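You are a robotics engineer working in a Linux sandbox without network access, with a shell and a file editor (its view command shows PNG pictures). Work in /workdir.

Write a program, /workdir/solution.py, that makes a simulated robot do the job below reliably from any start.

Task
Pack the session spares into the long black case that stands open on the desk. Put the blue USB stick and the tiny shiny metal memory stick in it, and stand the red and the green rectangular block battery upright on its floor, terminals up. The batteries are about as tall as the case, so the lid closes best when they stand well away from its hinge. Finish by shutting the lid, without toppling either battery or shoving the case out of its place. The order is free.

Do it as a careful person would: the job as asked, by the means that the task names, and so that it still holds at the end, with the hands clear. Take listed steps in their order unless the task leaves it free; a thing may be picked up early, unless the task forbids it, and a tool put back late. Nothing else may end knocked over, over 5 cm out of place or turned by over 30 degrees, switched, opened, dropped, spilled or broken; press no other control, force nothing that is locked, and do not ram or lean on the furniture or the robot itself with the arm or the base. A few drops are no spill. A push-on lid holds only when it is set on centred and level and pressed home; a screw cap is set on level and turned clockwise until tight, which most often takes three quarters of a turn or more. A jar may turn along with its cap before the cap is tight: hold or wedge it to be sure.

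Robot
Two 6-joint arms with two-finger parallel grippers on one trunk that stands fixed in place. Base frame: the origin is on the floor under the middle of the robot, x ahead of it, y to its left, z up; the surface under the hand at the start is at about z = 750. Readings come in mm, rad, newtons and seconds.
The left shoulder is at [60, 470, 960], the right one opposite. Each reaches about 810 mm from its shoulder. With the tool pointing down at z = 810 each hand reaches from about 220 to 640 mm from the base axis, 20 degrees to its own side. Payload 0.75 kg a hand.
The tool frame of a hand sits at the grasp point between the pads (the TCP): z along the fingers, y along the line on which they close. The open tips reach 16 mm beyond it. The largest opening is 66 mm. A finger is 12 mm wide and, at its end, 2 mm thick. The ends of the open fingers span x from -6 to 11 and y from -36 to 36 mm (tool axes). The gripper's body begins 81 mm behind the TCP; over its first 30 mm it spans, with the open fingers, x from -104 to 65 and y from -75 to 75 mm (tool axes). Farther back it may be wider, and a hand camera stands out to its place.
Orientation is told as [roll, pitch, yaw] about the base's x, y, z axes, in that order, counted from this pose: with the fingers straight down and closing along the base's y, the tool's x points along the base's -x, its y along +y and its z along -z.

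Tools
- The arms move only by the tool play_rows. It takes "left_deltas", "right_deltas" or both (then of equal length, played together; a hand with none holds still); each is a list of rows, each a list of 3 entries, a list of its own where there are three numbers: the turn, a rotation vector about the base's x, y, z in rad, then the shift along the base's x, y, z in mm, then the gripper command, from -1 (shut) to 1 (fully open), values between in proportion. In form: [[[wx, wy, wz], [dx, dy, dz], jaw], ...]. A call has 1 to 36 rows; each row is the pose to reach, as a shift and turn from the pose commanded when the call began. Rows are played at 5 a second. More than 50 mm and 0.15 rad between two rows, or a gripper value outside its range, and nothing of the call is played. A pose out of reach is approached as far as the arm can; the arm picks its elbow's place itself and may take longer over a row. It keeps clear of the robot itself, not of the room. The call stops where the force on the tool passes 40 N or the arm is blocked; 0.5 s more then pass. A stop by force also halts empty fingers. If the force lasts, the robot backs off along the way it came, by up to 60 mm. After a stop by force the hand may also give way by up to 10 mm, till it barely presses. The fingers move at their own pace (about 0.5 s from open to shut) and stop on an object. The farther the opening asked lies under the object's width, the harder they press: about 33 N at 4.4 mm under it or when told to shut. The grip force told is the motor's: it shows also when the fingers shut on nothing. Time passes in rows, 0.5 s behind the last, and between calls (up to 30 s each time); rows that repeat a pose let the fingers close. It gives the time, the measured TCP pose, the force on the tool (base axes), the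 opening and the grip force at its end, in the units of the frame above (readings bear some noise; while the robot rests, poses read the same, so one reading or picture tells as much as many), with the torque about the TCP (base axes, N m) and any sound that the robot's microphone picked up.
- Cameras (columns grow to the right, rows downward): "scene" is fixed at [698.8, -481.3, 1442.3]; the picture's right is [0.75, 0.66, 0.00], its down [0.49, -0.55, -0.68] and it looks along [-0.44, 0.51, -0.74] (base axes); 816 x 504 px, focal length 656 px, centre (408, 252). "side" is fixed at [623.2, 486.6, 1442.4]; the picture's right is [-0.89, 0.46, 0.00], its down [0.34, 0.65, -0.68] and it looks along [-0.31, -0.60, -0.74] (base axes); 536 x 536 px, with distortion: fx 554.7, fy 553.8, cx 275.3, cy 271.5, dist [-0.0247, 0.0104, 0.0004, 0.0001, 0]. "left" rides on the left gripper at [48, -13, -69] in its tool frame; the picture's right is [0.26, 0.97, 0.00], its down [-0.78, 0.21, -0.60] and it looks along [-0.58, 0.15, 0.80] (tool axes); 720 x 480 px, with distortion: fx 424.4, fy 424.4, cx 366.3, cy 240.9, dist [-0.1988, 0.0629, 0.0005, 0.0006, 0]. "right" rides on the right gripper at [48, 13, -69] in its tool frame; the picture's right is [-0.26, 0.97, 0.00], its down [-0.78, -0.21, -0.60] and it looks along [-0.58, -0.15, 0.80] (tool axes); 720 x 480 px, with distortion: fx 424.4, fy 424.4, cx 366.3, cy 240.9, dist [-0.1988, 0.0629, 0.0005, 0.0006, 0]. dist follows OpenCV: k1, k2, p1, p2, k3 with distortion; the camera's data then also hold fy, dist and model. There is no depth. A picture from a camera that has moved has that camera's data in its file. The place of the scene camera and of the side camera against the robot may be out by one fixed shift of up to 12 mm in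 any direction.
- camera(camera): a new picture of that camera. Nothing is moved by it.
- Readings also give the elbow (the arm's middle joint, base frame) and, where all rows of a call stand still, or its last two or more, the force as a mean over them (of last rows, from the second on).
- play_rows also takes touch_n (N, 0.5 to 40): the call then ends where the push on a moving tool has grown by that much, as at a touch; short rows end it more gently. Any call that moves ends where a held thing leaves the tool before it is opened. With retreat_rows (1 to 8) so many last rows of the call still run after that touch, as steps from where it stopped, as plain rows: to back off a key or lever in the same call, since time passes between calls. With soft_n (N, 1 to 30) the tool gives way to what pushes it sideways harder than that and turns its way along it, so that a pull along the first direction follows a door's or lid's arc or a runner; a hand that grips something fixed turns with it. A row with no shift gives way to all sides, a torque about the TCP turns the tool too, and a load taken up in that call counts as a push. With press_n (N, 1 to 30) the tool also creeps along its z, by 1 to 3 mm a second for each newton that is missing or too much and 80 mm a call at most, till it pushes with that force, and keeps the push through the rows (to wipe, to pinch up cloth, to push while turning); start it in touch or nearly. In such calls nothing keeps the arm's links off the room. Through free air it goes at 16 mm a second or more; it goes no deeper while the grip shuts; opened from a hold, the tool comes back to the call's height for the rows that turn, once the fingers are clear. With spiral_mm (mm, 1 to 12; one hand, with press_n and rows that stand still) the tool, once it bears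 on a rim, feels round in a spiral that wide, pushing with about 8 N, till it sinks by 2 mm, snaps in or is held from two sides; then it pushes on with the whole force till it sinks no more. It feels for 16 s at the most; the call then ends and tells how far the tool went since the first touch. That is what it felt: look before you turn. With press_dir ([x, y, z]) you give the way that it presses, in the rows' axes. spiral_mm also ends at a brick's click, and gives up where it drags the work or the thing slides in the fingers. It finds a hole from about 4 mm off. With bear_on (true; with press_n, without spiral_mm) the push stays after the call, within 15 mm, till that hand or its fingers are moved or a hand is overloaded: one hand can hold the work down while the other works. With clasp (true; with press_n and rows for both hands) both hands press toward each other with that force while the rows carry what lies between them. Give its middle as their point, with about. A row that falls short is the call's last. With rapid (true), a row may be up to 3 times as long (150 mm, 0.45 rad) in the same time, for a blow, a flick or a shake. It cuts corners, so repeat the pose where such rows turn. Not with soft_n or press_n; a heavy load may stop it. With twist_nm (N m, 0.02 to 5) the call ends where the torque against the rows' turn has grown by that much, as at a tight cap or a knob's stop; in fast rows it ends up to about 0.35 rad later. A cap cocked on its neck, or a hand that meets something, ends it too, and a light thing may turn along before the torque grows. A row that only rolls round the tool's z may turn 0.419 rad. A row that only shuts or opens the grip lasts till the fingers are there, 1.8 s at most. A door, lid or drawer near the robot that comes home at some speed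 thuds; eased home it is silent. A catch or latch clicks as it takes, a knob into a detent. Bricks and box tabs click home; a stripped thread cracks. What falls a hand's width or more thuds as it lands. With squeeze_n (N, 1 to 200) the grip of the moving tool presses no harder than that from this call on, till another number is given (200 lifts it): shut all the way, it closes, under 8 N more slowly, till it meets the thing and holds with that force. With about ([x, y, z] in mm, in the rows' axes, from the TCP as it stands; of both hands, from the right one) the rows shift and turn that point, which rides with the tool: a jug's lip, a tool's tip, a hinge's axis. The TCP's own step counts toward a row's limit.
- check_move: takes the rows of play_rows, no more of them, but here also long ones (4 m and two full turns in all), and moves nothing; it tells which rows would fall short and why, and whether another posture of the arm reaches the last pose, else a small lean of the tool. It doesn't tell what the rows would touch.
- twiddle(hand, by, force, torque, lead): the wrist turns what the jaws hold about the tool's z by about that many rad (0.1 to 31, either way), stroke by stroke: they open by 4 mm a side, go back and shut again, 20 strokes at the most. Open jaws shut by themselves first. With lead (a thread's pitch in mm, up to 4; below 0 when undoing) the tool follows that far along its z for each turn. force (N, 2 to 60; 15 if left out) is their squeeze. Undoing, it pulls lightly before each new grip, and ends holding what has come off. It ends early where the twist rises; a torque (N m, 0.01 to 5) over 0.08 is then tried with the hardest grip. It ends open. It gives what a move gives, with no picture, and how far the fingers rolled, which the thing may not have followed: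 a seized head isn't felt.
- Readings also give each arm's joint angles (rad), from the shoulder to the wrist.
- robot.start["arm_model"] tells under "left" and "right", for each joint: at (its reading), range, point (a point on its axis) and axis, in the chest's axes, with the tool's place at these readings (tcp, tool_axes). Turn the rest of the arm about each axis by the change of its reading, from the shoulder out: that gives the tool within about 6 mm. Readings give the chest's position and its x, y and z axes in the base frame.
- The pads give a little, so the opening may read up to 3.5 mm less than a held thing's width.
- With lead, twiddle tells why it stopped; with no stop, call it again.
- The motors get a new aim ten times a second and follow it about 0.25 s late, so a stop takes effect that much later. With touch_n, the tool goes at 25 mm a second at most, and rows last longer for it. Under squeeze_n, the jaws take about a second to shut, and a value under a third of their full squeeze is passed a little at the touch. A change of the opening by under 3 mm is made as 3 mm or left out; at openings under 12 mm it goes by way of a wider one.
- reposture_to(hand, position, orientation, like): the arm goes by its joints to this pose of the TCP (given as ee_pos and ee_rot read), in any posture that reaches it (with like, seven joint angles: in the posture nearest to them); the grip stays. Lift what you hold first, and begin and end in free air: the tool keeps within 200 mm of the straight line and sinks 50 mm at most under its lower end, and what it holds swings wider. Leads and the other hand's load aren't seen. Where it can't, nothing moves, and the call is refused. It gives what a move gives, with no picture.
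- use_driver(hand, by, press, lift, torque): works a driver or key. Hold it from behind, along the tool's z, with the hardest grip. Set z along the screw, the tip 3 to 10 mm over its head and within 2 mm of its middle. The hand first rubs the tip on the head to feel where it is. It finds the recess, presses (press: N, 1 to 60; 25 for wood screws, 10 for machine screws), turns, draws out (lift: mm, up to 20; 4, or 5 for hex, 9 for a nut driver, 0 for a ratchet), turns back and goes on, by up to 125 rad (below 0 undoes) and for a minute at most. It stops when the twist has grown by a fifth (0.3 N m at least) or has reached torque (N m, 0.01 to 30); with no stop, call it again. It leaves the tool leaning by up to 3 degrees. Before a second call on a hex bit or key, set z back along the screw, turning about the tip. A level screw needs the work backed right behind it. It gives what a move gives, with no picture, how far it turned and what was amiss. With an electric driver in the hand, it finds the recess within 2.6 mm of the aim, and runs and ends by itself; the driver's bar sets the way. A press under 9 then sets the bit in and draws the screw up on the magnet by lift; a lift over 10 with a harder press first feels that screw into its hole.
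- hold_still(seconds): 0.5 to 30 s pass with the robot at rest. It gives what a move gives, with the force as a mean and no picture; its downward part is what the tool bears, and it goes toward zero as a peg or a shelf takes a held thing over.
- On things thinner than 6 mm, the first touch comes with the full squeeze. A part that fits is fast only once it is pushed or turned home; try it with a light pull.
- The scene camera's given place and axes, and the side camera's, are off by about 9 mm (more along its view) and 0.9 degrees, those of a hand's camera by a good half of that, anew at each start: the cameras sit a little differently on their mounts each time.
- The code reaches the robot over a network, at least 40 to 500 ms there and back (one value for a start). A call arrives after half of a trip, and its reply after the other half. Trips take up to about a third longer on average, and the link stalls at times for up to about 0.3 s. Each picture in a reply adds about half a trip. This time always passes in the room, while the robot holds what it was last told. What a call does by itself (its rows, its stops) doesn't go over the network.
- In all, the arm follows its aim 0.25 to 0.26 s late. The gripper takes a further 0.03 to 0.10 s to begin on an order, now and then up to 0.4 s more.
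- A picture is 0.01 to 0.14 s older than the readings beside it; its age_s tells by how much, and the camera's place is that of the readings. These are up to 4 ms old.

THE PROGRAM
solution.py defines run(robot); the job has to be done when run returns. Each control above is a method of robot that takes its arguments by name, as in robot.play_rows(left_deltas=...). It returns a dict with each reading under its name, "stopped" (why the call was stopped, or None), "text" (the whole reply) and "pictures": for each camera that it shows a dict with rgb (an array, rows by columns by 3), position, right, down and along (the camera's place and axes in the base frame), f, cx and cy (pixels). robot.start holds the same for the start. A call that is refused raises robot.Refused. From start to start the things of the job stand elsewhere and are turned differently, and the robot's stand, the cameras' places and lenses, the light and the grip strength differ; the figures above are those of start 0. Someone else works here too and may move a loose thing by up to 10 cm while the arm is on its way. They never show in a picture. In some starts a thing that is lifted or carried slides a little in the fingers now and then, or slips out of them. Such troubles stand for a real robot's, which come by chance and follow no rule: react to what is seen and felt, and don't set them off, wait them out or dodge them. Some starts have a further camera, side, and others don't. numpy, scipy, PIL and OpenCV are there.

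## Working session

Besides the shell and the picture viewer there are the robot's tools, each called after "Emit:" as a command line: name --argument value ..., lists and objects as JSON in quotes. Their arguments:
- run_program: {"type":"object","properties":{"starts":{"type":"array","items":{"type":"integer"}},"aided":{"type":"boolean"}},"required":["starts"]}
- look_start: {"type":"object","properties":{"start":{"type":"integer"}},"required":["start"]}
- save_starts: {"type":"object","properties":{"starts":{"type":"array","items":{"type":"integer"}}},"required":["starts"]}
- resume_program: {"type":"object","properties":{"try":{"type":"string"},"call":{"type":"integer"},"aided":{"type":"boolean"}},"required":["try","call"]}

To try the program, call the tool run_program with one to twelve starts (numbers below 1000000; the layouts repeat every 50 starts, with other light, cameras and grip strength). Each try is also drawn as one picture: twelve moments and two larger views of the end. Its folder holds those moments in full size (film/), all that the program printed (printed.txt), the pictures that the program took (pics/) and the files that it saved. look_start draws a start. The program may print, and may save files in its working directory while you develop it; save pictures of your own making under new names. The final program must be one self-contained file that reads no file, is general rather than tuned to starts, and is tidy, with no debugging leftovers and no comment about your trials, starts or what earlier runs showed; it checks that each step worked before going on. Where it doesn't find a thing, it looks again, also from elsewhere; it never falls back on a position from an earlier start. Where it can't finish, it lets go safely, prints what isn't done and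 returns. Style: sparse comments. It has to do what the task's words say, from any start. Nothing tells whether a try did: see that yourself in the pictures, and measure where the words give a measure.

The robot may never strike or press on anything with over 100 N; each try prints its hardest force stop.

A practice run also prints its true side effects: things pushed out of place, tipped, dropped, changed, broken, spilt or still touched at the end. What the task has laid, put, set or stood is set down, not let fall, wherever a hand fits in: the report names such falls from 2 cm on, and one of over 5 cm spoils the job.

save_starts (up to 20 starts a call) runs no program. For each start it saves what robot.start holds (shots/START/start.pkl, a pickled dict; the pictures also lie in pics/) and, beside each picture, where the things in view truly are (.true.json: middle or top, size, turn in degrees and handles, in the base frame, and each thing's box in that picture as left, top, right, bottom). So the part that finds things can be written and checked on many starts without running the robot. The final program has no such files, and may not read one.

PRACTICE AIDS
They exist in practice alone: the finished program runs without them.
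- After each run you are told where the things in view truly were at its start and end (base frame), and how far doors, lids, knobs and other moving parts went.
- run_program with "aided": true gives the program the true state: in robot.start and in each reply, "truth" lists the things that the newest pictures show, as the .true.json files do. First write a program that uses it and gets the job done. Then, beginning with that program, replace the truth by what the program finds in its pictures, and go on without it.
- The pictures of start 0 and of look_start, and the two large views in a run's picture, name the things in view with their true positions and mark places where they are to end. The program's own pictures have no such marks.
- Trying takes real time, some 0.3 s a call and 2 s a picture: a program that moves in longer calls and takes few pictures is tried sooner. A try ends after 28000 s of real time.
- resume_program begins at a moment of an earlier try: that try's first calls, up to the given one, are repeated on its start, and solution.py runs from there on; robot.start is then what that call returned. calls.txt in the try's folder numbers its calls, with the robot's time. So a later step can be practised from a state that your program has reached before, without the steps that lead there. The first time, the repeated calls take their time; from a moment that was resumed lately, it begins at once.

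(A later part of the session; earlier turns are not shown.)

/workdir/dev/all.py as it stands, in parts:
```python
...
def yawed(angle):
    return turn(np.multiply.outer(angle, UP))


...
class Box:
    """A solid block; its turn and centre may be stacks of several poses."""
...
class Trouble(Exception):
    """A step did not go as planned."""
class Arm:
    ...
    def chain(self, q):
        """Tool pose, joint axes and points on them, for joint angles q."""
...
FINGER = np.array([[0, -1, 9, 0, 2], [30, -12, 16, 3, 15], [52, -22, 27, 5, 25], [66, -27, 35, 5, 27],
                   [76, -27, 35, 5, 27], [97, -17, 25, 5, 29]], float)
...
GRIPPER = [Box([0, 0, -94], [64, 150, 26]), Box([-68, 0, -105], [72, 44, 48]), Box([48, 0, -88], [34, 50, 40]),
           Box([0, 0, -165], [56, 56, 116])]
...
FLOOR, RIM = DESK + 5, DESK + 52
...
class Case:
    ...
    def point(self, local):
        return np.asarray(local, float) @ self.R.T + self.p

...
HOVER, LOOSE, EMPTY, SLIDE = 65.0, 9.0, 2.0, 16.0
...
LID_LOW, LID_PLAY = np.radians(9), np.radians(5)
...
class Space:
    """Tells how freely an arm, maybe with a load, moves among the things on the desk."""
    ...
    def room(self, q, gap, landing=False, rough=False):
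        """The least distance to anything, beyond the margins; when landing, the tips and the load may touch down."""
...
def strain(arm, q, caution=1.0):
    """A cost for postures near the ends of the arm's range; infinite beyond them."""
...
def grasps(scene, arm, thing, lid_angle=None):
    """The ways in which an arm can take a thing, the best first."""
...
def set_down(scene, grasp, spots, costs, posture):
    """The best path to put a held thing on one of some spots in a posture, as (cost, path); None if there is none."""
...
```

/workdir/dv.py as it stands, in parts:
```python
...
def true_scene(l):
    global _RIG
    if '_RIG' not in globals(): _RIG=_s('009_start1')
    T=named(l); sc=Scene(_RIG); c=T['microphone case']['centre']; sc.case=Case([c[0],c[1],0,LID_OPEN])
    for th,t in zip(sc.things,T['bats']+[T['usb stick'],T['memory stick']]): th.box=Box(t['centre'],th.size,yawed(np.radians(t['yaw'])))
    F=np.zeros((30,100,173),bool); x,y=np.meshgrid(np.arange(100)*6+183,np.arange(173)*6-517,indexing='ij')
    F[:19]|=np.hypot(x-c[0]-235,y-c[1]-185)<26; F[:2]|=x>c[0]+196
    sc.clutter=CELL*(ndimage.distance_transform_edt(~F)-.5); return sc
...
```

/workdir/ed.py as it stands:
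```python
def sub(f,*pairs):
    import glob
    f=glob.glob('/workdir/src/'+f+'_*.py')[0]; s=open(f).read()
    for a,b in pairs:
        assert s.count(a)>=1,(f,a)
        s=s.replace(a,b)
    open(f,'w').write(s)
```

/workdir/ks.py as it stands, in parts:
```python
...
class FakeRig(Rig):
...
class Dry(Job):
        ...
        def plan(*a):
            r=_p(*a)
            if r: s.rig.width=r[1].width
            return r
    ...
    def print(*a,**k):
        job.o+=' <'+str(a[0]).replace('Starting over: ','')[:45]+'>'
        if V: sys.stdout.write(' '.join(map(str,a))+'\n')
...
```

```bash
cd /workdir && cat src/d_scene.py
```

```text
FLOOR, RIM = DESK + 5, DESK + 52
HINGE = np.array([50.0, 0.0, RIM])
LID_WIDTH, LID_OPEN = 104.0, np.radians(115)
CELL = 6
SURE = 0.45


def outline_of(half):
    """Points on a block's twelve edges: place, direction, the two faces met there, and length stood for."""
    rows = []
    for a, b, c in ((0, 1, 2), (1, 2, 0), (2, 0, 1)):
        count = min(int(half[a] / 3.5) + 1, 10)
        for t in 0.85 * ((2 * np.arange(count) + 1) / count - 1):
            for first in (np.eye(3)[b], -np.eye(3)[b]):
                for second in (np.eye(3)[c], -np.eye(3)[c]):
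                    rows.append(np.r_[(t * np.eye(3)[a] + first + second) * half, np.eye(3)[a], first, second, 2 * half[a] / count])
    rows = np.array(rows)
    return rows[:, :3], rows[:, 3:6], rows[:, 6:9], rows[:, 9:12], rows[:, 12]


def contrast(view, box, outline, paint, reach, behind_case):
    """How much more paint lies inside than outside of a block's outline, by point; with weights and normals."""
    points, along, first, second, length = outline
    eye = (view.t - box.centre)[:, None] @ box.R
    normals = np.cross(along, unit(points - eye))
    weight = length * np.linalg.norm(normals, axis=-1) * ((dot(first, eye - points) > 0) != (dot(second, eye - points) > 0))
    normals = unit(normals) * np.sign(dot(normals, first + second))[..., None]
    to_camera = box.R.transpose(0, 2, 1) @ view.R
    local = (points - eye) @ to_camera
    pixels = view.pixels(local)
    outward = view.pixels(local + normals @ to_camera) - pixels
    scale = np.linalg.norm(outward, axis=-1, keepdims=True)
    weight = weight * np.minimum(scale[..., 0], 3) * (sample(view.clear, pixels) > 0)
    if behind_case:
        weight = weight * (sample(view.depth, pixels / 3) > local[..., 2] - 3)
    outward = unit(outward) * np.maximum(reach * scale, 1.5)
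    shades = sample(view.paints[paint], pixels + np.multiply.outer([-1, -0.4, 0.4, 1], outward)).astype(float)
    return (shades[0] + shades[1] - shades[2] - shades[3]) / 510, weight, normals


def crisp(slope, cross_slope, length):
    """How much of a stretch of this length along each row is a sharp edge."""
    edge = ramp(slope - 2 * cross_slope - ndimage.grey_opening(slope, (5, 1)), 0, 0.02)
    return np.abs(ndimage.uniform_filter(ndimage.maximum_filter(edge, (2 + (length < 20), 1)), (1, length - 3)))


class Fit:
    """Fits blocks, made from a few numbers by a function, to the outlines of one paint in several views."""

    def __init__(self, blocks, views, paint, behind_case=True, lowest=0.0):
        self.blocks, self.views, self.paint, self.behind_case, self.lowest = blocks, views, paint, behind_case, lowest
        self.outlines = None

    def terms(self, guesses, reach):
        boxes = self.blocks(guesses)
        self.outlines = self.outlines or [outline_of(box.half) for box in boxes]
        terms = []
        for box, outline in zip(boxes, self.outlines):
            high = box.centre[:, 2:] + box.R[:, 2] @ outline[0].T > self.lowest
            for view in self.views:
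                rise, weight, normals = contrast(view, box, outline, self.paint, reach, self.behind_case)
                terms.append((rise, weight * high, normals))
        return [np.concatenate(part, 1) for part in zip(*terms)]

    def scores(self, guesses, reach):
        rise, weight, _ = self.terms(guesses, reach)
        return dot(rise, weight) / (weight.sum(1) + 0.3 * weight.sum(1).max() + 10)

    def best(self, guesses, reach):
        return guesses[self.scores(guesses, reach).argmax()]

    def polish(self, guess, steps, reaches):
        """Climb by ever finer steps; steps are given for a reach of one mm."""
        moves = combinations(*[[0, -1, 1]] * len(guess)).T
        moves = moves[np.abs(moves).sum(1) <= 3] * steps
        for reach in reaches:
            for _ in range(6):
                before, guess = guess, self.best(guess + reach * moves, max(reach, 1.5))
                if np.array_equal(before, guess):
                    break
        return guess

    def quality(self, guess):
        """From 0 to 1: how well the outline shows, its worst side counting for half."""
        rise, weight, normals = (part[0] for part in self.terms(guess[None], 4.0))
        sides = np.hstack([normals[:, :2], -normals[:, :2]]).argmax(1)
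        by_side = (np.bincount(sides, rise * weight, 4) + 2) / (np.bincount(sides, weight, 4) + 5)
        return (rise @ weight / (weight.sum() + 15) + by_side.min()) / 2


class Case:
    """The case: its x runs from the front to the hinge, and its lid's angle is 0 when shut."""

    def __init__(self, numbers):
        x, y, yaw, self.angle = self.numbers = np.asarray(numbers, float)
        self.R, self.p = yawed(yaw), np.array([x, y, 0 * x]).T

    def opened(self, angle):
        return self if angle is None else Case([*self.numbers[:3], angle])

    def point(self, local):
        return np.asarray(local, float) @ self.R.T + self.p

    def local(self, points):
        return (points - self.p) @ self.R

    def body(self):
        return Box([0, 0, (DESK + RIM) / 2], [100, 220, RIM - DESK]).moved(self.R, self.p)

    def lid(self):
        shut = Box([-LID_WIDTH / 2, 0, 3], [LID_WIDTH, 220, 6])
        return shut.moved(pitched(self.angle), HINGE).moved(self.R, self.p)

    def walls(self):
        walls = [Box([47.5 * a, 107.5 * b, (DESK + RIM) / 2], [5 + 95 * abs(b), 5 + 215 * abs(a), RIM - DESK])
                 for a, b in ((1, 0), (-1, 0), (0, 1), (0, -1))]
        return [wall.moved(self.R, self.p) for wall in walls]

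    def holds(self, points):
        return (np.abs((points[..., :2] - self.p[:2]) @ self.R[:2, :2]) < [46, 106]).all(-1)


class Thing:
    """One of the things to pack. shown is the size of its upper part that has the paint."""

    def __init__(self, name, paint, size, shown, standing=False):
        self.name, self.paint, self.size, self.shown, self.standing = name, paint, np.array(size, float), shown, standing
        self.postures = [np.eye(3), rolled(np.pi / 2), pitched(np.pi / 2)][:3 if standing else 1]
        self.box, self.packed, self.doubtful, self.tries = None, False, False, 0

    def height(self, posture):
        return np.abs(posture[2]) @ self.size

    def posture(self):
        return max(self.postures, key=lambda posture: abs(posture[2] @ self.box.R[2]))

    def toppled(self):
        return self.standing and self.box.R[2, 2] < 0.5

    def settled(self, box, base):
        """Its block after it is let go on a level; a stick let go at a slant lies down flat."""
        R = box.R if self.standing else yawed(np.arctan2(box.R[1, 0], box.R[0, 0]))
        return Box([*box.centre[:2], base + self.height(R) / 2], self.size, R)


class Scene:
    """What is known of the desk, from the views."""

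    def __init__(self, rig):
        self.rig, self.case, self.case_pixels, self.clutter = rig, None, {}, None
        self.caution, self.lid_handled, self.battery_side = 1.0, False, 0
        self.things = [Thing("the red battery", "red", [26, 18, 48], [25.5, 17, 46], True),
                       Thing("the green battery", "green", [26, 18, 48], [25, 17, 46], True),
                       Thing("the USB stick", "blue", [70, 18, 9], [44, 16.5, 2]),
                       Thing("the memory stick", "grey", [40, 12, 5], [39.5, 11.5, 0.2])]

    def mask_robot(self, view):
        solids = []
        for arm in self.rig.arms.values():
            if arm is not view.arm:
                q = joints_of(view.reading, arm)
                R, p, _, points = arm.chain(q + arm.offsets(q))
                gap = view.reading[arm.name + "_finger_gap"]
                parts = [finger_points(gap, side) for side in (-1, 1)] + [box.corners() for box in GRIPPER]
                solids += [part @ R.T + p for part in parts]
                solids += [np.vstack([points[k] + 38 * CUBE, points[k + 1] + 38 * CUBE]) for k in (1, 2, 3)]
        clear = ~(view.own_fingers(8) | view.cover(solids, 3))
        view.clear = cv2.erode(clear.astype(np.uint8), disk(3), borderValue=0)
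        rows, cols = np.mgrid[:clear.shape[0]:3, :clear.shape[1]:3]
        view.sight = view.rays(np.c_[cols.ravel(), rows.ravel()]).reshape(rows.shape + (3,)).astype(np.float32)

    def mask_case(self, view):
        depth = np.min([box.entry(view.t, view.sight) for box in self.case.walls() + [self.case.lid()]], axis=0)
        view.depth = cv2.erode(depth.astype(np.float32), disk(1))

    def find_case(self, views):
        def tops(guesses):
            case = Case(guesses.T)
            return [Box([0, 0, RIM - 1], [100, 220, 2]).moved(case.R, case.p), case.lid()]

        def blocks(guesses):
            case = Case(guesses.T)
            return [case.body().grown(-0.75), case.lid().grown(-0.75)]

        rough, fine = Fit(tops, views, "grey", False), Fit(blocks, views, "black", False, RIM - 7)
        grid = combinations(np.arange(240, 621, 20), np.arange(-200, 201, 20), [-0.3, 0, 0.3], [LID_OPEN]).T
        steps = [1, 1, 0.006, 0.012 * self.lid_handled]
        guess = fine.polish(rough.polish(rough.best(grid, 22), steps, [12, 6, 3]), steps, [3, 1.5, 0.7])
        say("case", guess * [1, 1, 57.3, 57.3], 100 * fine.scores(guess[None], 4.0)[0])
        if fine.scores(guess[None], 4.0)[0] < 0.05:
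            raise Trouble("the open case was not found")
        self.case = Case(guess)
        self.case_pixels = {view.name: view.cover([self.case.body().corners()]) & (view.paints["black"] > 128)
                            for view in views if not view.arm}

    def case_moved(self, views):
        """Whether the fixed cameras now see the desk where they saw the case."""
        bared = total = 0
        for view in views:
            if view.name in self.case_pixels:
                watched = cv2.erode(np.uint8(self.case_pixels[view.name]), disk(3)) * view.clear > 0
                bared += (np.max(list(view.paints.values()), axis=0)[watched] < 100).sum()
                total += watched.sum()
        say("watch", 100 * bared / (total + 500), total)
        return bared > 0.025 * (total + 500)

    def lid_down(self, views):
        """Whether the catch has clicked, or the lid hides the batteries that stand in the case."""
        shows = []
        for view, thing in product(views, [thing for thing in self.things if thing.packed and thing.standing]):
            top = view.cover([thing.box.corners()[1::2] - 3 * UP], 2) & (view.clear > 0)
            shows.append((view.paints[thing.paint][top] > 128).sum() > 0.2 * top.sum() + 10)
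        say("shows", np.int32(shows))
        return self.rig.clicked or (shows and not any(shows))

    def fit_thing(self, thing, posture, spot, views):
        """The thing in one posture near a spot: how well it fits, from 0 to 1, and its block."""
        inside = self.case.holds(spot)
        base, height = FLOOR if inside else DESK, thing.height(posture)
        level = base + (height / 2 - posture[2, 2] if thing.standing else 0.6 * height)
        fit = Fit(lambda g: [Box(np.insert(g[:, :2], 2, level, 1), thing.shown, yawed(g[:, 2]) @ posture)],
                  views, thing.paint, lowest=inside * (base + height - 20))
        guess = np.r_[spot[:2], 0]
        for shift, count, reach in ((7, 8, 7), (3, 12, 3)):
            nearby = combinations([-shift, 0, shift], [-shift, 0, shift], np.arange(count) * np.pi / count).T
            guess = fit.polish(fit.best(guess + nearby, reach), [1, 1, 0.05], [reach / 2, reach / 4, 0.5][:2 + (reach < 5)])
        box = Box([*guess[:2], base + height / 2], thing.size, yawed(guess[2]) @ posture)
        bonus = 0.3 * self.terminals(thing, box, views, 0) if inside and height > 40 else 0
        return fit.quality(guess) + bonus, box

    def trace(self, thing, views):
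        """Like fit_thing, for bare metal on the case's floor, of which only the crisp edges show."""
        length, width = np.int32(thing.size[:2] // 2)
        grid = np.insert(np.mgrid[-115:116, -115:116].transpose(1, 2, 0), 2, FLOOR + thing.size[2], 2)
        found = [(0, None)]
        for view in views:
            if view.t[2] > FLOOR + 220:
                continue
            light = blur(colours_of(view.rgb.astype(np.float32) + 12)[0], 1.2)
            for R in yawed(np.radians(np.arange(0, 180, 4))):
                points = grid @ R.T + self.case.p
                pixels = view.project(points)
                along, across = np.abs(np.gradient(sample(light, pixels))) * sample(view.clear, pixels) * self.case.holds(points)
                ends, sides = crisp(along, across, 2 * width), crisp(across.T, along.T, 2 * length).T
                score = np.sqrt(np.roll(sides, width, 1) * np.roll(sides, -width, 1))
                score *= (1 + np.roll(ends, length, 0) + np.roll(ends, -length, 0)) / 3
                centre = points.reshape(-1, 3)[score.argmax()] - thing.size[2] / 2 * UP
                found.append((score.max() - 0.1, Box(centre, thing.size, R)))
        return max(found, key=lambda item: item[0])

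    def refit(self, thing, views):
        """How well a thing shows where it is thought to be, and its block as seen."""
        if thing.paint == "grey" and self.case.holds(thing.box.centre):
            return self.trace(thing, views)
        quality, box = self.fit_thing(thing, thing.posture(), thing.box.centre, views)
        return quality, box if box.R[:, 2] @ thing.box.R[:, 2] > 0 else box.flipped()

    def terminals(self, thing, box, views, unseen):
        """From 0 to 1: how clearly both terminals show on the end of a battery that its z points to."""
        top = box.centre + 22 * box.R[:, 2]
        marks = [[x + dx, dy, 0] for x in (-6.4, 6.4) for dx, dy in ((0, 0), (1.2, 0), (-1.2, 0), (0, 1.2), (0, -1.2))]
        marks += [[x, y, 0] for x in (-6, 0, 6) for y in (-6, 6)]
        x, y, yaw = combinations(range(-5, 6), range(-5, 6), [-0.2, 0, 0.2])
        points = top + (marks @ yawed(yaw) + np.c_[x, y, 0 * x][:, None]) @ box.R.T
        scores = []
        for view in views:
            pixels, depth = view.project(points), (top - view.t) @ view.R[:, 2]
            in_sight = sample(view.clear, pixels).mean() > 0.8 and depth < min(sample(view.depth, view.project(top) / 3) + 5, 220)
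            if in_sight and unit(view.t - top) @ box.R[:, 2] > 0.45:
                colours = sample(np.log(blur(view.rgb.astype(np.float32), 1) + 10), pixels)
                odd = np.linalg.norm(colours - np.median(colours[:, 10:], 1)[:, None], axis=-1)
                marked = np.median(odd[:, :10].reshape(-1, 2, 5), -1).min(1) - odd[:, 10:].mean(1)
                scores.append((ramp(marked, 0, 0.4) * sample(view.paints[thing.paint], pixels[:, 10:]).mean(1) / 255).max())
        say('terminals', scores)
        return max(scores, default=unseen)

    def spots(self, paint, level, views):
        """Small patches of a paint on a level plane, the likeliest first."""
        total, weight = np.zeros(MAP_SHAPE, np.float32), np.full(MAP_SHAPE, 0.5, np.float32)
        for view in views:
            seen = view.clear * cv2.resize((view.reach(level) < view.depth).astype(np.uint8), view.clear.shape[::-1])
            total += view.flatten(view.paints[paint] * seen, level) / np.float32(255)
            weight += view.flatten(seen, level)
        share = (total / weight) ** 2
        patchy = blur(share, 4) - (2 if paint == "grey" else 1) * blur(share, 13)
        peaks = np.argwhere((patchy == cv2.dilate(patchy, np.ones((25, 25)))) & (patchy > 0.03))
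        peaks = peaks[np.argsort(-patchy[tuple(peaks.T)])] + MAP_ORIGIN
        return peaks[np.linalg.norm(peaks - self.case.p[:2], axis=1) < 520]

    def search(self, thing, views):
        """The block of the best candidate for a thing; None if there is no good one."""
        metal = thing.paint == "grey"
        found = [self.trace(thing, views) if metal else (0, None)]
        for posture in thing.postures:
            spots = self.spots(thing.paint, DESK + 0.65 * thing.height(posture), views)
            spots = spots[~self.case.holds(spots)][:12] if metal else spots[:3]
            found += [self.fit_thing(thing, posture, spot, views) for spot in spots]
        quality, box = max(found, key=lambda item: item[0])
        say("find", thing.name, [(q, b and b.centre) for q, b in sorted(found, key=lambda item: -item[0])[:2]])
        return box if quality > SURE + 0.1 * metal else None

    def map_clutter(self, views):
        """Distances to whatever else stands on the desk, on a coarse grid: space that no view sees the desk through."""
        known = [box.corners() for box in [self.case.body(), self.case.lid()] + [t.box for t in self.things if t.box]]
        marks = []
        for view in views:
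            odd = (np.max([view.paints[name] for name in ("grey", "red", "green")], axis=0) > 70) & (view.paints["blue"] < 128)
            fresh = view.clear * ~view.cover(known, 6)
            marks.append(np.dstack([fresh * odd, fresh * ~odd]).astype(np.uint8))

        def votes(height):
            flat = [view.flatten(mark, DESK + height)[CELL // 2::CELL, CELL // 2::CELL] for view, mark in zip(views, marks)]
            return np.moveaxis(sum(flat), -1, 0)

        odd, bare = votes(0)
        patches = ndimage.label((bare > 1) & (bare > 3 * odd))[0]
        desk = (patches == 1 + np.bincount(patches.ravel())[1:].argmax()).astype(np.uint8)
        below = desk = cv2.erode(cv2.fillConvexPoly(0 * desk, cv2.convexHull(cv2.findNonZero(desk)), 1), disk(2))
        front = MAP_ORIGIN[0] + CELL * np.median(desk.argmax(0)[desk.any(0)])
        for view, mark in zip(views, marks):
            on_desk = view.t[0] + view.sight[..., 0] * view.reach(DESK) > front
            mark *= cv2.resize(on_desk.astype(np.uint8), mark.shape[1::-1])[..., None]
        levels = []
        for height in CELL * np.arange(0.5, 22):
            odd, bare = votes(height)
            levels.append((odd >= 2) & (odd > (1.5 if height < 40 else 4) * bare) & (below * desk > 0))
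            below = cv2.dilate(np.any(levels[-3:], axis=0).astype(np.uint8), disk(1))
        filled = np.logical_or.accumulate(levels[::-1])[::-1]
        self.clutter = CELL * (ndimage.distance_transform_edt(~np.pad(filled, ((0, 12), (0, 0), (0, 0)))) - 0.5)

    def clutter_distance(self, columns):
        x, y, z = ((columns - np.float32([*MAP_ORIGIN, DESK])[:, None]) / CELL).astype(np.int32)
        return self.clutter.ravel()[np.ravel_multi_index((z, x, y), self.clutter.shape, "clip")]
```

```bash
cd /workdir && OMP_NUM_THREADS=1 python ks.py plain 30,38 v 2>&1 | tail -70
```

```text
Starting over: the green battery is out of reach
   TROUBLE the green battery is out of reach
   choose the green battery True 1.0 [(np.float64(10.557942327516214), np.float64(2.9878951360662525), 'left', True)]
Starting over: the green battery is out of reach
   TROUBLE the green battery is out of reach
   choose the green battery True 1.0 [(np.float64(10.557942327516214), np.float64(2.9878951360662525), 'left', True)]
Starting over: the green battery is out of reach
   TROUBLE the green battery is out of reach
   choose the green battery True 1.0 [(np.float64(10.557942327516214), np.float64(2.9878951360662525), 'left', True)]
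Starting over: the green battery is out of reach
   TROUBLE the green battery is out of reach
   choose the green battery True 1.0 [(np.float64(10.557942327516214), np.float64(2.9878951360662525), 'left', True)]
Starting over: the green battery is out of reach
   TROUBLE the green battery is out of reach
   choose the green battery True 1.0 [(np.float64(10.557942327516214), np.float64(2.9878951360662525), 'left', True)]
Starting over: the green battery is out of reach
   TROUBLE the green battery is out of reach
   choose the green battery True 1.0 [(np.float64(10.557942327516214), np.float64(2.9878951360662525), 'left', True)]
Starting over: the green battery is out of reach
   TROUBLE the green battery is out of reach
   choose the green battery True 1.0 [(np.float64(10.557942327516214), np.float64(2.9878951360662525), 'left', True)]
Starting over: the green battery is out of reach
   TROUBLE the green battery is out of reach
   ajar -2.7494488225576106 0
   shows []
Not done: the green battery is not packed.
30  |Ur  0.0 t 6 h 1  -0,-50|mrL 1.9 t 8 h 1   6,-10|rl  0.4 t24 h19  -6, 40 <the green battery is out of reach> <the green battery is out of reach> <the green battery is out of reach> <the green battery is out of reach> <the green battery is out of reach> <the green battery is out of reach> <the green battery is out of reach> <the green battery is out of reach> <Not done: the green battery is not packed.> 451s 61s
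   choose the USB stick True 1.0 [(np.float64(2.360189116418582), np.float64(0.23435682833846228), 'right', False)]
   at grasp [-0. -0. -3.] 0.0 34.0
   gap 18.0 18.0
   down [-0. -0. -1.] 0 2.630931413203253 18.0
   put [ -0. -50. 760.]
   choose the memory stick True 1.0 [(np.float64(6.924801393235559), np.float64(2.6417270325233906), 'right', False), (np.float64(8.478808675635822), np.float64(2.4334768837223733), 'right', True)]
   at grasp [-0.  0. -3.] 2.4424824588437697 34.47837956577499
   gap 12.0 12.0
   down [ 0. -0. -1.] 0 5.0373272933544495 12.0
   put [  0. -70. 758.]
   choose the red battery True 1.0 [(np.float64(2.88788953535426), np.float64(0.3374026083264672), 'left', False)]
   at grasp [-0. -0. -0.] 0.23111111111111116 34.0
   gap 18.0 18.0
   down [ 0.  0. -1.] 0 2.5521671540502524 18.0
   put [-14.  30. 779.]
   choose the green battery True 1.0 [(np.float64(8.405225312895904), np.float64(2.2946153519311614), 'left', True)]
Starting over: the green battery is out of reach
   TROUBLE the green battery is out of reach
   choose the green battery True 1.0 [(np.float64(8.405225312895904), np.float64(2.2946153519311614), 'left', True)]
Starting over: the green battery is out of reach
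   TROUBLE the green battery is out of reach
   choose the green battery True 1.0 [(np.float64(8.405225312895904), np.float64(2.2946153519311614), 'left', True)]
Starting over: the green battery is out of reach
   TROUBLE the green battery is out of reach
   choose the green battery True 1.0 [(np.float64(8.405225312895904), np.float64(2.2946153519311614), 'left', True)]
Starting over: the green battery is out of reach
   TROUBLE the green battery is out of reach
   choose the green battery True 1.0 [(np.float64(8.405225312895904), np.float64(2.2946153519311614), 'left', True)]
Starting over: the green battery is out of reach
   TROUBLE the green battery is out of reach
   choose the green battery True 1.0 [(np.float64(8.405225312895904), np.float64(2.2946153519311614), 'left', True)]
Starting over: the green battery is out of reach
   TROUBLE the green battery is out of reach
   choose the green battery True 1.0 [(np.float64(8.405225312895904), np.float64(2.2946153519311614), 'left', True)]
Starting over: the green battery is out of reach
   TROUBLE the green battery is out of reach
   choose the green battery True 1.0 [(np.float64(8.405225312895904), np.float64(2.2946153519311614), 'left', True)]
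Starting over: the green battery is out of reach
   TROUBLE the green battery is out of reach
   ajar -2.7314230399113058 0
   shows []
Not done: the green battery is not packed.
38  |Ur  0.0 t 0 h 1  -0,-50|mr  2.4 t48 h 3   0,-70|rl  0.2 t12 h18 -14, 30 <the green battery is out of reach> <the green battery is out of reach> <the green battery is out of reach> <the green battery is out of reach> <the green battery is out of reach> <the green battery is out of reach> <the green battery is out of reach> <the green battery is out of reach> <Not done: the green battery is not packed.> 420s 76s
```

```bash
cd /workdir && grep -h "^T\|lid" runs/017_start14/out.txt | head -30; grep -l "'L'\|True)" runs/01[67]*/out.txt; grep -h "case \[" runs/01[67]*/out.txt | head -40
```

```text
 15  39s      T (microphone case lid 115.00)
160 384s      T (microphone case lid 36.60)
161 388s      T (microphone case lid 8.80)
162 391s      T (microphone case lid 8.00)
164 396s      T (microphone case lid 7.30)
165 397s      T (microphone case lid 7.10)
167 400s      T (microphone case lid 6.80)
168 401s      T (microphone case lid 6.70)
169 403s      T (microphone case lid 6.60)
170 406s      T (microphone case lid 6.40)
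171 408s      T (microphone case lid 6.20)
172 416s      T (microphone case lid 77.80)
173 420s      T (microphone case lid 114.30)
196 476s      T (microphone case lid 36.70)
197 480s      T (microphone case lid 7.20)
198 483s      T (microphone case lid 1.10)
199 486s      T (microphone case lid 1.00)
runs/016_start14/out.txt
runs/016_start17/out.txt
runs/016_start18/out.txt
runs/016_start2/out.txt
runs/016_start23/out.txt
runs/017_start14/out.txt
runs/017_start2/out.txt
runs/017_start21/out.txt
runs/017_start22/out.txt
 14  14s case [384.5  -0.8   0.8 115. ] 15.60
 61 137s case [384.5   0.    1.  115. ] 13.43
185 439s case [377.8   1.5   1.5 115. ] 8.15
245 586s case [378.5   1.5   1.3 115. ] 9.26
302 731s case [380.    0.7   1.8 115. ] 9.62
335 822s case [380.    0.7   2.1 115. ] 10.33
 14  14s case [435.5   1.5   0.2 115. ] 21.33
 14  20s case [480.8   4.5   0.  115. ] 20.76
 55 154s case [481.5   4.5   0.3 115. ] 20.36
 69 186s case [481.5   4.5   0.5 115. ] 20.00
 83 220s case [481.5   4.5   0.5 115. ] 19.82
 14  16s case [431.7 -46.8   0.6 115. ] 23.29
 34  64s case [431.8 -48.3   1.3 115. ] 20.75
 90 210s case [425.3 -49.    0.5 115. ] 12.04
128 312s case [440.2 -49.7  -1.5 115. ] 10.94
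166 411s case [432.5 -40.8  -1.8 115. ] 6.87
201 506s case [432.5 -42.2  -1.8 115. ] 6.33
215 534s case [432.5 -42.2  -1.3 115. ] 6.46
251 612s case [432.5 -41.5  -1.  115. ] 6.70
293 699s case [433.2 -42.2  -1.  115. ] 6.61
330 782s case [433.2 -42.2  -1.3 115. ] 6.72
370 867s case [433.3 -42.3  -1.3 115. ] 6.13
459 1112s case [433.2 -42.3  -1.5 115. ] 6.65
 14  15s case [474.8 -49.8   0.  115. ] 23.80
 74 158s case [476.3 -52.5  -0.3 115. ] 22.64
 14  14s case [384.5  -0.8   1.  115. ] 16.04
 61 135s case [384.5   0.7  -0.8 115. ] 11.81
136 316s case [385.2  -0.7   1.3 115. ] 13.13
 14  18s case [431.2   4.5   0.3 115. ] 18.62
 14  16s case [431.7 -46.8   0.6 115. ] 23.47
 89 223s case [434.  -48.3   1.  114.5] 18.91
121 314s case [433.2 -47.5   1.8 114.5] 19.15
 14  15s case [478.5  -0.8  -0.5 115. ] 22.83
108 247s case [478.5  -2.3  -0.5 115. ] 22.06
 14  14s case [429.8 -48.8  -0.5 115. ] 20.30
 14  15s case [428.2 -51.8  -0.2 115. ] 19.17
 34  60s case [428.3 -51.7  -0.3 115. ] 17.93
```

```bash
cd /workdir && cat devwrap.py; cat mk.sh; cat dv.py; ls runs | tail -20
```

```text
import pickle,traceback,time as _time
np.set_printoptions(precision=1,suppress=True,linewidth=200)
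OUT=open('out.txt','w')
def _f(x):
    if isinstance(x,(tuple,list)): return '('+' '.join(map(_f,x))+')'
    return '%.2f'%x if isinstance(x,(float,np.floating)) else str(x)
def say(*a): print('%3d %3.0fs'%(LOGGED.n,LOGGED.t),*map(_f,a),file=OUT,flush=True)
def _pack(r):
    r=dict(r)
    if r.get('pictures'): r['pictures']={c:dict(p,rgb=cv2.imencode('.png',np.asarray(p['rgb'],np.uint8))[1]) for c,p in r['pictures'].items()}
    return r
class Logged:
    def __init__(s,robot):
        s._r=robot; s.start=robot.start; s.Refused=robot.Refused; s._f=open('log2.pkl','wb'); s.n=0; s.t=0; s.truth=robot.start.get('truth'); s.known={}
        pickle.dump(('start',{},_pack(robot.start)),s._f)
    def __getattr__(s,name):
        def call(**kw):
            r=getattr(s._r,name)(**kw); s.n+=1; s.t=r.get('t',s.t); s.truth=r.get('truth',s.truth)
            pickle.dump((name,kw,_pack(r)),s._f); s._f.flush()
            if r.get('stopped') or r.get('heard'): say('  !!',r.get('stopped'),r.get('heard'))
            if r.get('truth') and name!='camera': s.report(r)
            return r
        return call
    def report(s,r):
        job=globals().get('JOB')
        if not job or not job.scene.case: return
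        for t in s.truth:
            if t['name']=='microphone case': s.case=np.r_[t['centre'][:2],0],yawed(np.radians(t['yaw']+90))
        if not hasattr(s,'case'): return
        g=job.grasp; keep=job.rig.reading; job.rig.reading=r
        est=job.scene.case.local(g.load.moved(*job.rig.pose(g.arm)).centre) if g else None
        job.rig.reading=keep
        for t in s.truth:
            if t['name'] in('block battery','usb stick','memory stick'):
                c=(np.array(t['centre'])-s.case[0])@s.case[1]; key=(t['name'],*t['centre'],t['yaw'],t['tilt'])
                if key not in s.known:
                    s.known[key]=1; say('     T',t['name'][:5],c,t['yaw'],t['tilt'],'true-est',c-est if g else '')
            if t['name']=='microphone case' or 'lid' in t['name']:
                key=(t['name'],t['now']) if 'now' in t else (*t['centre'],t['yaw'])
                if key not in s.known: s.known[key]=1; say('     T',key)
_init=Job.__init__
def _ini(self,robot):
    global JOB
    _init(self,robot); JOB=self
Job.__init__=_ini
_run=run
def run(robot):
    global LOGGED
    LOGGED=Logged(robot)
    try: _run(LOGGED)
    except Exception: say(traceback.format_exc()); print('CRASH')
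cd /workdir; cat src/[a-y]_*.py devwrap.py > solution.py; python -c "import ast;ast.parse(open('solution.py').read())"
import glob,pickle,time,json,sys,os
src=''.join(open(f).read() for f in sorted(glob.glob('/workdir/src/[a-y]_*.py')))
open('/workdir/dev/all.py','w').write(src)
exec(compile(src,'/workdir/dev/all.py','exec'))
np.set_printoptions(precision=2,suppress=True,linewidth=200)
def load_log(run):
    L=[]
    with open(f'/workdir/runs/{run}/log2.pkl','rb') as f:
        while 1:
            try: n,kw,r=pickle.load(f)
            except EOFError: break
            if r.get('pictures'): r['pictures']={c:dict(p,rgb=cv2.imdecode(p['rgb'],1)) for c,p in r['pictures'].items()}
            L.append((n,kw,r))
    return L
class End(BaseException): pass
class Replay:
    class Refused(Exception): pass
    def __init__(s,run,stop=None): s.L=load_log(run); s.start=s.L[0][2]; s.n=0; s.stop=stop
    def __getattr__(s,name):
        if name.startswith('_'): raise AttributeError(name)
        def call(**kw):
            s.n+=1
            if s.n>=len(s.L) or s.n==s.stop or s.L[s.n][0]!=name or kw.get('camera')!=s.L[s.n][1].get('camera'): raise End(s.n)
            return s.L[s.n][2]
        return call
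def truth_of(layout):
    T={}
    for f in glob.glob(f'/workdir/shots/{layout%50}/pics/*.true.json'):
        for t in json.load(open(f))['things']: T[(t['name'],tuple(t.get('centre',t.get('top'))))]=t
    return list(T.values())
RUNS=sorted(r.split('/')[-2] for r in glob.glob('/workdir/runs/00[89]_*/log2.pkl'))
def surveyed(run):
    f=f'/workdir/dev/rig_{run}.pkl'
    if os.path.exists(f): return pickle.load(open(f,'rb'))
    rig=Rig(Replay(run)); rig.survey(); rig.robot=None; pickle.dump(rig,open(f,'wb')); return rig
def show(ims,n,name='m'):
    ims=[np.dstack([i]*3) if i.ndim==2 else i[...,::-1] for i in ims]
    ims=[np.clip(i,0,255).astype(np.uint8) for i in ims]
    while len(ims)%n: ims.append(ims[0]*0)
    cv2.imwrite(f'/workdir/dev/{name}.png',np.vstack([np.hstack(ims[k:k+n]) for k in range(0,len(ims),n)]))
def tbox(t,shrink=0): return np.array(t['centre'])+(CUBE*(np.array(t['size'])/2-shrink))@yawed(np.radians(t['yaw'])).T
def named(layout):
    T={}
    bats=[]
    for t in truth_of(layout):
        if t['name']=='block battery': bats.append(t)
        else: T[t['name']]=t
    T['bats']=bats
    return T
_s=surveyed
def surveyed(run):
    rig=_s(run)
    for v in rig.calibration.views: v.sort_colours()
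    return rig
EDG=[(i,j) for i in range(8) for j in range(i) if np.abs(CUBE[i]-CUBE[j]).sum()==2]
def draw(v,boxes,im=None,col=(0,255,255),k=1):
    im=(v.rgb if im is None else im).copy()
    for b in boxes:
        c=b.corners()
        for i,j in EDG: cv2.polylines(im,[np.round((v.project(np.linspace(c[i],c[j],12))+.5)*k*8-4).astype(np.int32)],False,col,1,cv2.LINE_AA,3)
    return im
def crop(v,p,rad,size,boxes=(),paint=None,gamma=.6):
    u=v.project(np.array(p,float)); r=max(8,rad*v.focal[0]/np.linalg.norm(p-v.t)); k=size/2/r
    im=(255*(v.rgb/255.)**gamma).astype(np.uint8) if paint is None else np.dstack([v.paints[paint]]*3)
    im=cv2.warpAffine(im,np.array([[k,0,size/2-k*u[0]],[0,k,size/2-k*u[1]]]),(size,size))
    for b in boxes:
        c=b.corners()
        for i,j in EDG: cv2.polylines(im,[np.round(np.clip((v.project(np.linspace(c[i],c[j],12))-u)*k+size/2,-3e3,3e3)*8).astype(np.int32)],False,(0,255,255),1,cv2.LINE_AA,3)
    return im
def true_scene(l):
    global _RIG
    if '_RIG' not in globals(): _RIG=_s('009_start1')
    T=named(l); sc=Scene(_RIG); c=T['microphone case']['centre']; sc.case=Case([c[0],c[1],0,LID_OPEN])
    for th,t in zip(sc.things,T['bats']+[T['usb stick'],T['memory stick']]): th.box=Box(t['centre'],th.size,yawed(np.radians(t['yaw'])))
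    F=np.zeros((30,100,173),bool); x,y=np.meshgrid(np.arange(100)*6+183,np.arange(173)*6-517,indexing='ij')
    F[:19]|=np.hypot(x-c[0]-235,y-c[1]-185)<26; F[:2]|=x>c[0]+196
    sc.clutter=CELL*(ndimage.distance_transform_edt(~F)-.5); return sc
def say(*a): print(*a)
def replayed(run,stop):
    """run the run's own solution offline up to a call; returns its namespace and job"""
    s=open(f'/workdir/runs/{run}/solution.py').read().split('import pickle,traceback')[0]
    G={'say':lambda *a:None,'__name__':'sol'}; exec(compile(s,f'/workdir/runs/{run}/solution.py','exec'),G)
    job=G['Job'](Replay(run,stop))
    try: job.work()
    except End as e: print('ended at',e)
    return G,job
def revive(x):
    if isinstance(x,tuple) and len(x)==2 and isinstance(x[0],str):
        o=object.__new__({'V':View}.get(x[0]) or globals()[x[0]]); o.__dict__.update(revive(x[1]))
        if x[0]=='V': o.sort_colours()
        return o
    if isinstance(x,list): return [revive(y) for y in x]
    if isinstance(x,dict): return {k:revive(y) for k,y in x.items()}
    return x
def dataset(kind,pat='*'):
    for f in sorted(glob.glob(f'/workdir/dev/ds/{pat}.pkl')):
        for d in pickle.load(open(f,'rb')):
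            if d['kind']==kind: yield f.split('/')[-1][:-4].replace('_start','s')[1:],revive(d)
def true_local(d,name,near):
    c=[t for t in d['truth'] if t['name']=='microphone case']
    if not c: return None
    c=c[0]; T=[dict(t,local=(np.array(t['centre'])-np.r_[c['centre'][:2],0])@yawed(np.radians(c['yaw']+90))) for t in d['truth'] if t['name']==name]
    return min(T,key=lambda t:np.linalg.norm(t['local']-near)) if T else None
015_start11
015_start13
015_start14
015_start15
015_start16
015_start5
015_start6
015_start8
015_start9
016_start14
016_start17
016_start18
016_start2
016_start23
017_start14
017_start19
017_start2
017_start20
017_start21
017_start22
```

```bash
cd /workdir && python - <<'E'
from ed import sub
sub('e',("LID_OPEN - LID_PLAY if scene.case.angle < 1 else None","LID_OPEN if scene.case.angle < 1 else None"))
sub('f',("""        plan = self.plan(thing, arm, target)
        if not plan:
            raise Trouble(f"{thing.name} is out of reach")
        grasp = plan[1]
""","""        for self.scene.caution in (self.scene.caution, 0.3):
            if plan := self.plan(thing, arm, target):
                break
        else:
            raise Trouble(f"{thing.name} is out of reach")
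        grasp = plan[1]
"""))
E
cat ed.py; (OMP_NUM_THREADS=1 python ks.py plain 0:20 > dev/k1.txt 2>&1 &  OMP_NUM_THREADS=1 python ks.py plain 20:40 > dev/k2.txt 2>&1; wait); cat dev/k1.txt dev/k2.txt | cut -c1-200
```

```text
def sub(f,*pairs):
    import glob
    f=glob.glob('/workdir/src/'+f+'_*.py')[0]; s=open(f).read()
    for a,b in pairs:
        assert s.count(a)>=1,(f,a)
        s=s.replace(a,b)
    open(f,'w').write(s)
 0  |mr  0.1 t12 h 1   6,-50|Ur  1.3 t13 h 4  -0,-20|rl  1.2 t12 h18 -14, 30|gl  0.3 t 0 h18 -10, 80 141s 14s
 1  |Ur  0.0 t 0 h 1  -0,-50|mr  0.8 t18 h 1  -6,-70|rl  0.2 t12 h18 -14, 30|glL 2.7 t30 h29 -14, 70 173s 25s
 2  |Ur  0.0 t 6 h 2  -0,-50|mrL 4.1 t31 h 3   6,-10|rl  0.7 t18 h19 -10, 30|gl  4.5 t36 h30  -6, 70 183s 18s
 3  |mr  0.1 t12 h 1   6,-50|Ur  0.8 t13 h 4  -0,-60|rl  0.2 t 6 h18 -14, 30|gl  1.3 t15 h18  -6, 80 148s 15s
 4  |Ur  0.9 t 8 h 3  -0,-50|mr  0.1 t12 h 0   6,-10|rl  0.2 t 6 h18 -14, 30|glL 0.3 t 0 h18 -10, 80 173s 15s
 5  |Ur  0.0 t 6 h 1  -0,-50|mr  0.1 t12 h 1   6,-10|rl  0.2 t 0 h18 -18, 30|gl  1.4 t12 h18 -10, 80 142s 15s
 6  |mr  0.0 t 6 h 0  -0,-50|Ur  0.0 t 6 h 1  -0,-20|rl  1.9 t12 h18 -14, 30|glL 2.7 t15 h18  -6, 70 174s 20s
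 7  |Ur  0.1 t 6 h 1  -0,-50|mr  0.2 t12 h 1   6,-10|rl  0.2 t 6 h18 -22, 30|glL 1.6 t12 h18  -6, 80 173s 15s
 8  |mr  0.0 t 6 h-0  -0,-50|Ur  0.1 t 6 h 1  -0,-20|rl  0.2 t 0 h18 -18, 30|glL 2.4 t12 h18 -10, 80 180s 16s
 9  |mr  0.0 t 6 h 0  -0,-50|Ur  0.3 t24 h 3  -0,-20|rl  0.2 t 0 h18 -18, 30|gl  2.5 t18 h28 -22, 70 149s 17s
10  |Ur  1.6 t24 h 3  -0,-60|mr  0.1 t12 h 0   6,-20|rl  0.5 t24 h19  -6, 40|gl  2.2 t24 h19  -6, 70 145s 18s
11  |mr  1.0 t30 h 2   6,-40|Ur  0.1 t12 h 2  -6,-60|rl  1.6 t12 h18 -14, 30|glL 3.3 t36 h30 -10, 70 180s 16s
12  |Ur  0.1 t 6 h 1  -0,-50|mr  2.1 t30 h 2   6,-10|rl  0.4 t18 h18 -10, 40|gl  0.4 t12 h18 -10, 80 152s 17s
13  |Ur  0.0 t 6 h 1  -0,-50|mrL 2.3 t30 h 2   6,-10|rl  0.2 t12 h18 -14, 30|gl  0.2 t 0 h18 -10, 80 178s 15s
14  |Ur  0.0 t 6 h 2  -0,-50|mr  1.4 t24 h 1   6,-20|rl  0.2 t 6 h18 -14, 30|glL 0.2 t 0 h18 -10, 80 173s 18s
15  |mr  0.0 t 6 h 0  -0,-50|Ur  0.1 t 6 h 2  -0,-20|rl  0.2 t 6 h18 -14, 30|gl  0.2 t 0 h18 -10, 80 145s 14s
16  |Ur  0.0 t 6 h 1  -0,-50|mr  0.6 t30 h 2   6,-10|rl  0.2 t 0 h18 -18, 30|gl  0.2 t 0 h18 -10, 80 147s 15s
17  |Ur  0.5 t 6 h 1  -0,-50|mr  0.5 t12 h 0   6,-10|rl  0.3 t12 h18 -14, 30|glL 1.4 t 6 h18 -10, 80 181s 22s
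18  |mr  0.5 t30 h 2   6,-60|UrL 2.3 t36 h 6   6,-40|rl  0.2 t12 h18 -14, 30|gl  0.3 t 6 h18 -10, 80 181s 26s
19  |Ur  0.0 t 6 h 1  -0,-50|mr  0.9 t13 h 2   6,-10|rl  0.2 t12 h18 -14, 30|gl  3.3 t12 h28  -6, 80 143s 14s
20  |Ur  0.6 t30 h 4  -0,-60|mr  0.9 t13 h 2   6,-20|rl  0.2 t12 h18 -14, 30|gl  0.2 t 6 h18 -10, 80 148s 24s
21  |Ur  0.0 t 6 h 2  -0,-50|mr  0.0 t 6 h 0  -0,-10|rl  0.3 t18 h18 -10, 30|gl  2.3 t20 h19  -6, 60 145s 15s
22  |Ur  0.0 t 6 h 2  -0,-50|mr  1.5 t36 h 2  -0, -0|gl  0.2 t12 h18 -18, 50|rl  1.2 t 6 h18  -6, 80 149s 10s
23  |Ur  0.0 t 6 h 1  -0,-50|mrL 7.7 t13 h 3  -0,-10|rl  1.4 t20 h19  -6, 30|gl  1.0 t18 h19 -18, 70 179s 9s
24  |mr  0.1 t12 h 1   6,-50|Ur  0.8 t13 h 4   0,-60|rl  0.2 t 6 h18 -14, 30|gl  2.3 t24 h29 -10, 70 144s 15s
25  |mr  0.6 t30 h 2   6,-50|Ur  0.1 t 0 h 1  -0,-20|rl  0.2 t12 h18 -14, 30|glL 3.7 t30 h29  -6, 70 177s 18s
26  |Ur  1.8 t 6 h 1  -0,-60|mr  0.0 t 6 h 0  -0,-20|rl  0.3 t18 h18 -10, 30|gl  0.2 t 6 h18 -10, 80 143s 16s
27  |Ur  0.0 t 6 h 2  -0,-50|mrL 1.1 t24 h 2   6,-20|rl  0.3 t18 h19 -10, 30|gl  2.8 t30 h29 -14, 70 180s 20s
28  |mr  0.0 t 6 h 0  -0,-50|Ur  0.1 t 6 h 2  -0,-20|rl  0.2 t 6 h18 -14, 30|gl  0.2 t 0 h18 -10, 80 138s 13s
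29  |mr  0.1 t12 h 1   6,-50|Ur  1.4 t31 h 5  -0,-70|rl  0.2 t12 h18 -14, 30|gl  3.8 t30 h29 -14, 70 148s 17s
30  |Ur  0.0 t 6 h 1  -0,-50|mrL 1.7 t 8 h 1  -0,-10|rl  0.4 t24 h19  -6, 40|glL 2.8 t12 h18  -6, 80 203s 26s
31  |mr  0.2 t18 h 1  -6,-60|Ur  2.2 t24 h 3  -0,-40|rl  0.2 t 0 h18 -18, 20|gl  2.5 t 6 h28 -22, 70 141s 12s
32  |Ur  0.0 t 0 h 1  -0,-50|mr  1.7 t42 h 3   0,-70|rl  0.4 t12 h18 -14, 30|gl  0.2 t 6 h18 -10, 80 140s 24s
33  |Ur  0.0 t 0 h 1  -0,-50|mr  0.8 t 6 h 1   6,-10|rl  0.2 t12 h18 -14, 30|gl  2.3 t12 h18  -6, 80 142s 23s
34  |Ur  0.0 t 6 h 2  -0,-50|mr  0.6 t 0 h-1   6,-20|rl  0.7 t12 h18 -14, 30|gl  2.1 t18 h28 -22, 70 142s 16s
35  |mr  0.2 t12 h 1   6,-50|Ur  0.1 t12 h 2  -6,-60|rl  0.2 t12 h18 -14, 30|gl  3.5 t30 h29  -6, 70 142s 27s
36  |mr  0.0 t 6 h-0  -0,-50|Ur  0.5 t 6 h 2  -0,-20|rl  0.7 t12 h18 -22, 30|glL 1.2 t 6 h18 -10, 80 172s 16s
37  |Ur  0.0 t 6 h 2  -0,-50|mr  0.0 t 0 h-1   6,-10|rl  0.3 t12 h18 -14, 30|gl  0.4 t 0 h18 -10, 80 141s 17s
38  |Ur  0.0 t 0 h 1  -0,-50|mr  2.4 t48 h 3   0,-70|rl  0.2 t12 h18 -14, 30|glL 2.1 t12 h18  -6, 80 171s 28s
39  |Ur  0.0 t 6 h 2  -0,-50|mr  1.0 t13 h 2   6,-10|gl  0.2 t 0 h18 -18, 30|rl  0.6 t 6 h18 -10, 80 146s 17s
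```

```bash
cd /workdir && cat > t21.py <<'E'
exec(open('dv.py').read())
exec('class FakeRig'+open('ks.py').read().split('class FakeRig')[1].split('class Dry')[0])
sc=true_scene(int(sys.argv[1])); sc.rig=FakeRig(sc.rig); sc.battery_side=1
for th,c in zip(sc.things[2:],([0,-55,759.5],[6,-10,757.5])): th.box=Box(sc.case.point(c),th.size,yawed(0)); th.packed=True
arm=sc.rig.arms['left']
for k,th in enumerate(sc.things[:2]):
    g=next(grasps(sc,arm,th)); print('grasp',g.cost,g.load.centre,g.width)
    for y in ((30,),(60,70,80))[k]:
      for x in (-26,-22,-18,-14,-10,-6):
        r=set_down(sc,g,sc.case.point([[x,y,FLOOR]]),np.zeros(1),np.eye(3))
        if r:
            R,p=arm.chain(r[1][-1])[:2]; sp=Space(sc,arm,th,g.load)
            print(x,y,'cost %.2f'%r[0],'tool x',R[:,0],'z',R[:,2],'room',sp.room(r[1],g.width+LOOSE,True).min().round(1),'strain',strain(arm,r[1]).max().round(2), 'q5',r[1][-1,5].round(2))
        else: print(x,y,None)
    th.box=Box(sc.case.point([-18,30,779]),th.size,yawed(0)); th.packed=True
print(arm.range, FINGER, [(b.centre,b.half) for b in GRIPPER])
E
OMP_NUM_THREADS=1 python t21.py 15
```

```text
grasp 0.34622648611119744 [ 3.58 -0.    9.98] 18.0
-26 30 None
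-22 30 cost 2.31 tool x [0.99 0.   0.1 ] z [ 0.1   0.   -0.99] room 0.5 strain 0.02 q5 -2.07
-18 30 cost 1.00 tool x [0.99 0.   0.1 ] z [ 0.1   0.   -0.99] room 3.3 strain 0.03 q5 -2.08
-14 30 cost 0.21 tool x [0.99 0.   0.1 ] z [ 0.1   0.   -0.99] room 6.9 strain 0.05 q5 -2.09
-10 30 cost 0.18 tool x [0.99 0.   0.1 ] z [ 0.1   0.   -0.99] room 10.0 strain 0.07 q5 -2.1
-6 30 cost 0.17 tool x [ 0.98 -0.17  0.1 ] z [ 0.1  -0.02 -0.99] room 8.9 strain 0.06 q5 -2.29
grasp 0.37289604659800146 [ 4. -0. 10.] 18.0
-26 60 None
-22 60 None
-18 60 None
-14 60 None
-10 60 cost 1.64 tool x [ 0. -1. -0.] z [-0.  0. -1.] room 3.0 strain 0.0 q5 2.49
-6 60 cost 1.58 tool x [ 0. -1. -0.] z [-0.  0. -1.] room 3.1 strain 0.0 q5 2.48
-26 70 None
-22 70 None
-18 70 None
-14 70 None
-10 70 cost 1.21 tool x [-0.  1. -0.] z [-0. -0. -1.] room 2.9 strain 0.0 q5 -0.66
-6 70 cost 1.06 tool x [-0.  1. -0.] z [-0. -0. -1.] room 3.3 strain 0.0 q5 -0.66
-26 80 None
-22 80 None
-18 80 None
-14 80 None
-10 80 cost 1.21 tool x [-0.  1. -0.] z [-0. -0. -1.] room 2.9 strain 0.0 q5 -0.67
-6 80 cost 1.06 tool x [-0.  1. -0.] z [-0. -0. -1.] room 3.3 strain 0.0 q5 -0.67
[[-3.05  3.05]
 [-1.82  1.22]
 [ 0.03  3.11]
 [-3.05  3.05]
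 [-1.83  2.2 ]
 [-3.05  3.05]] [[  0.  -1.   9.   0.   2.]
 [ 30. -12.  16.   3.  15.]
 [ 52. -22.  27.   5.  25.]
 [ 66. -27.  35.   5.  27.]
 [ 76. -27.  35.   5.  27.]
 [ 97. -17.  25.   5.  29.]] [(array([  0.,   0., -94.]), array([32., 75., 13.])), (array([ -68.,    0., -105.]), array([36., 22., 24.])), (array([ 48.,   0., -88.]), array([17., 25., 20.])), (array([   0.,    0., -165.]), array([28., 28., 58.]))]
```

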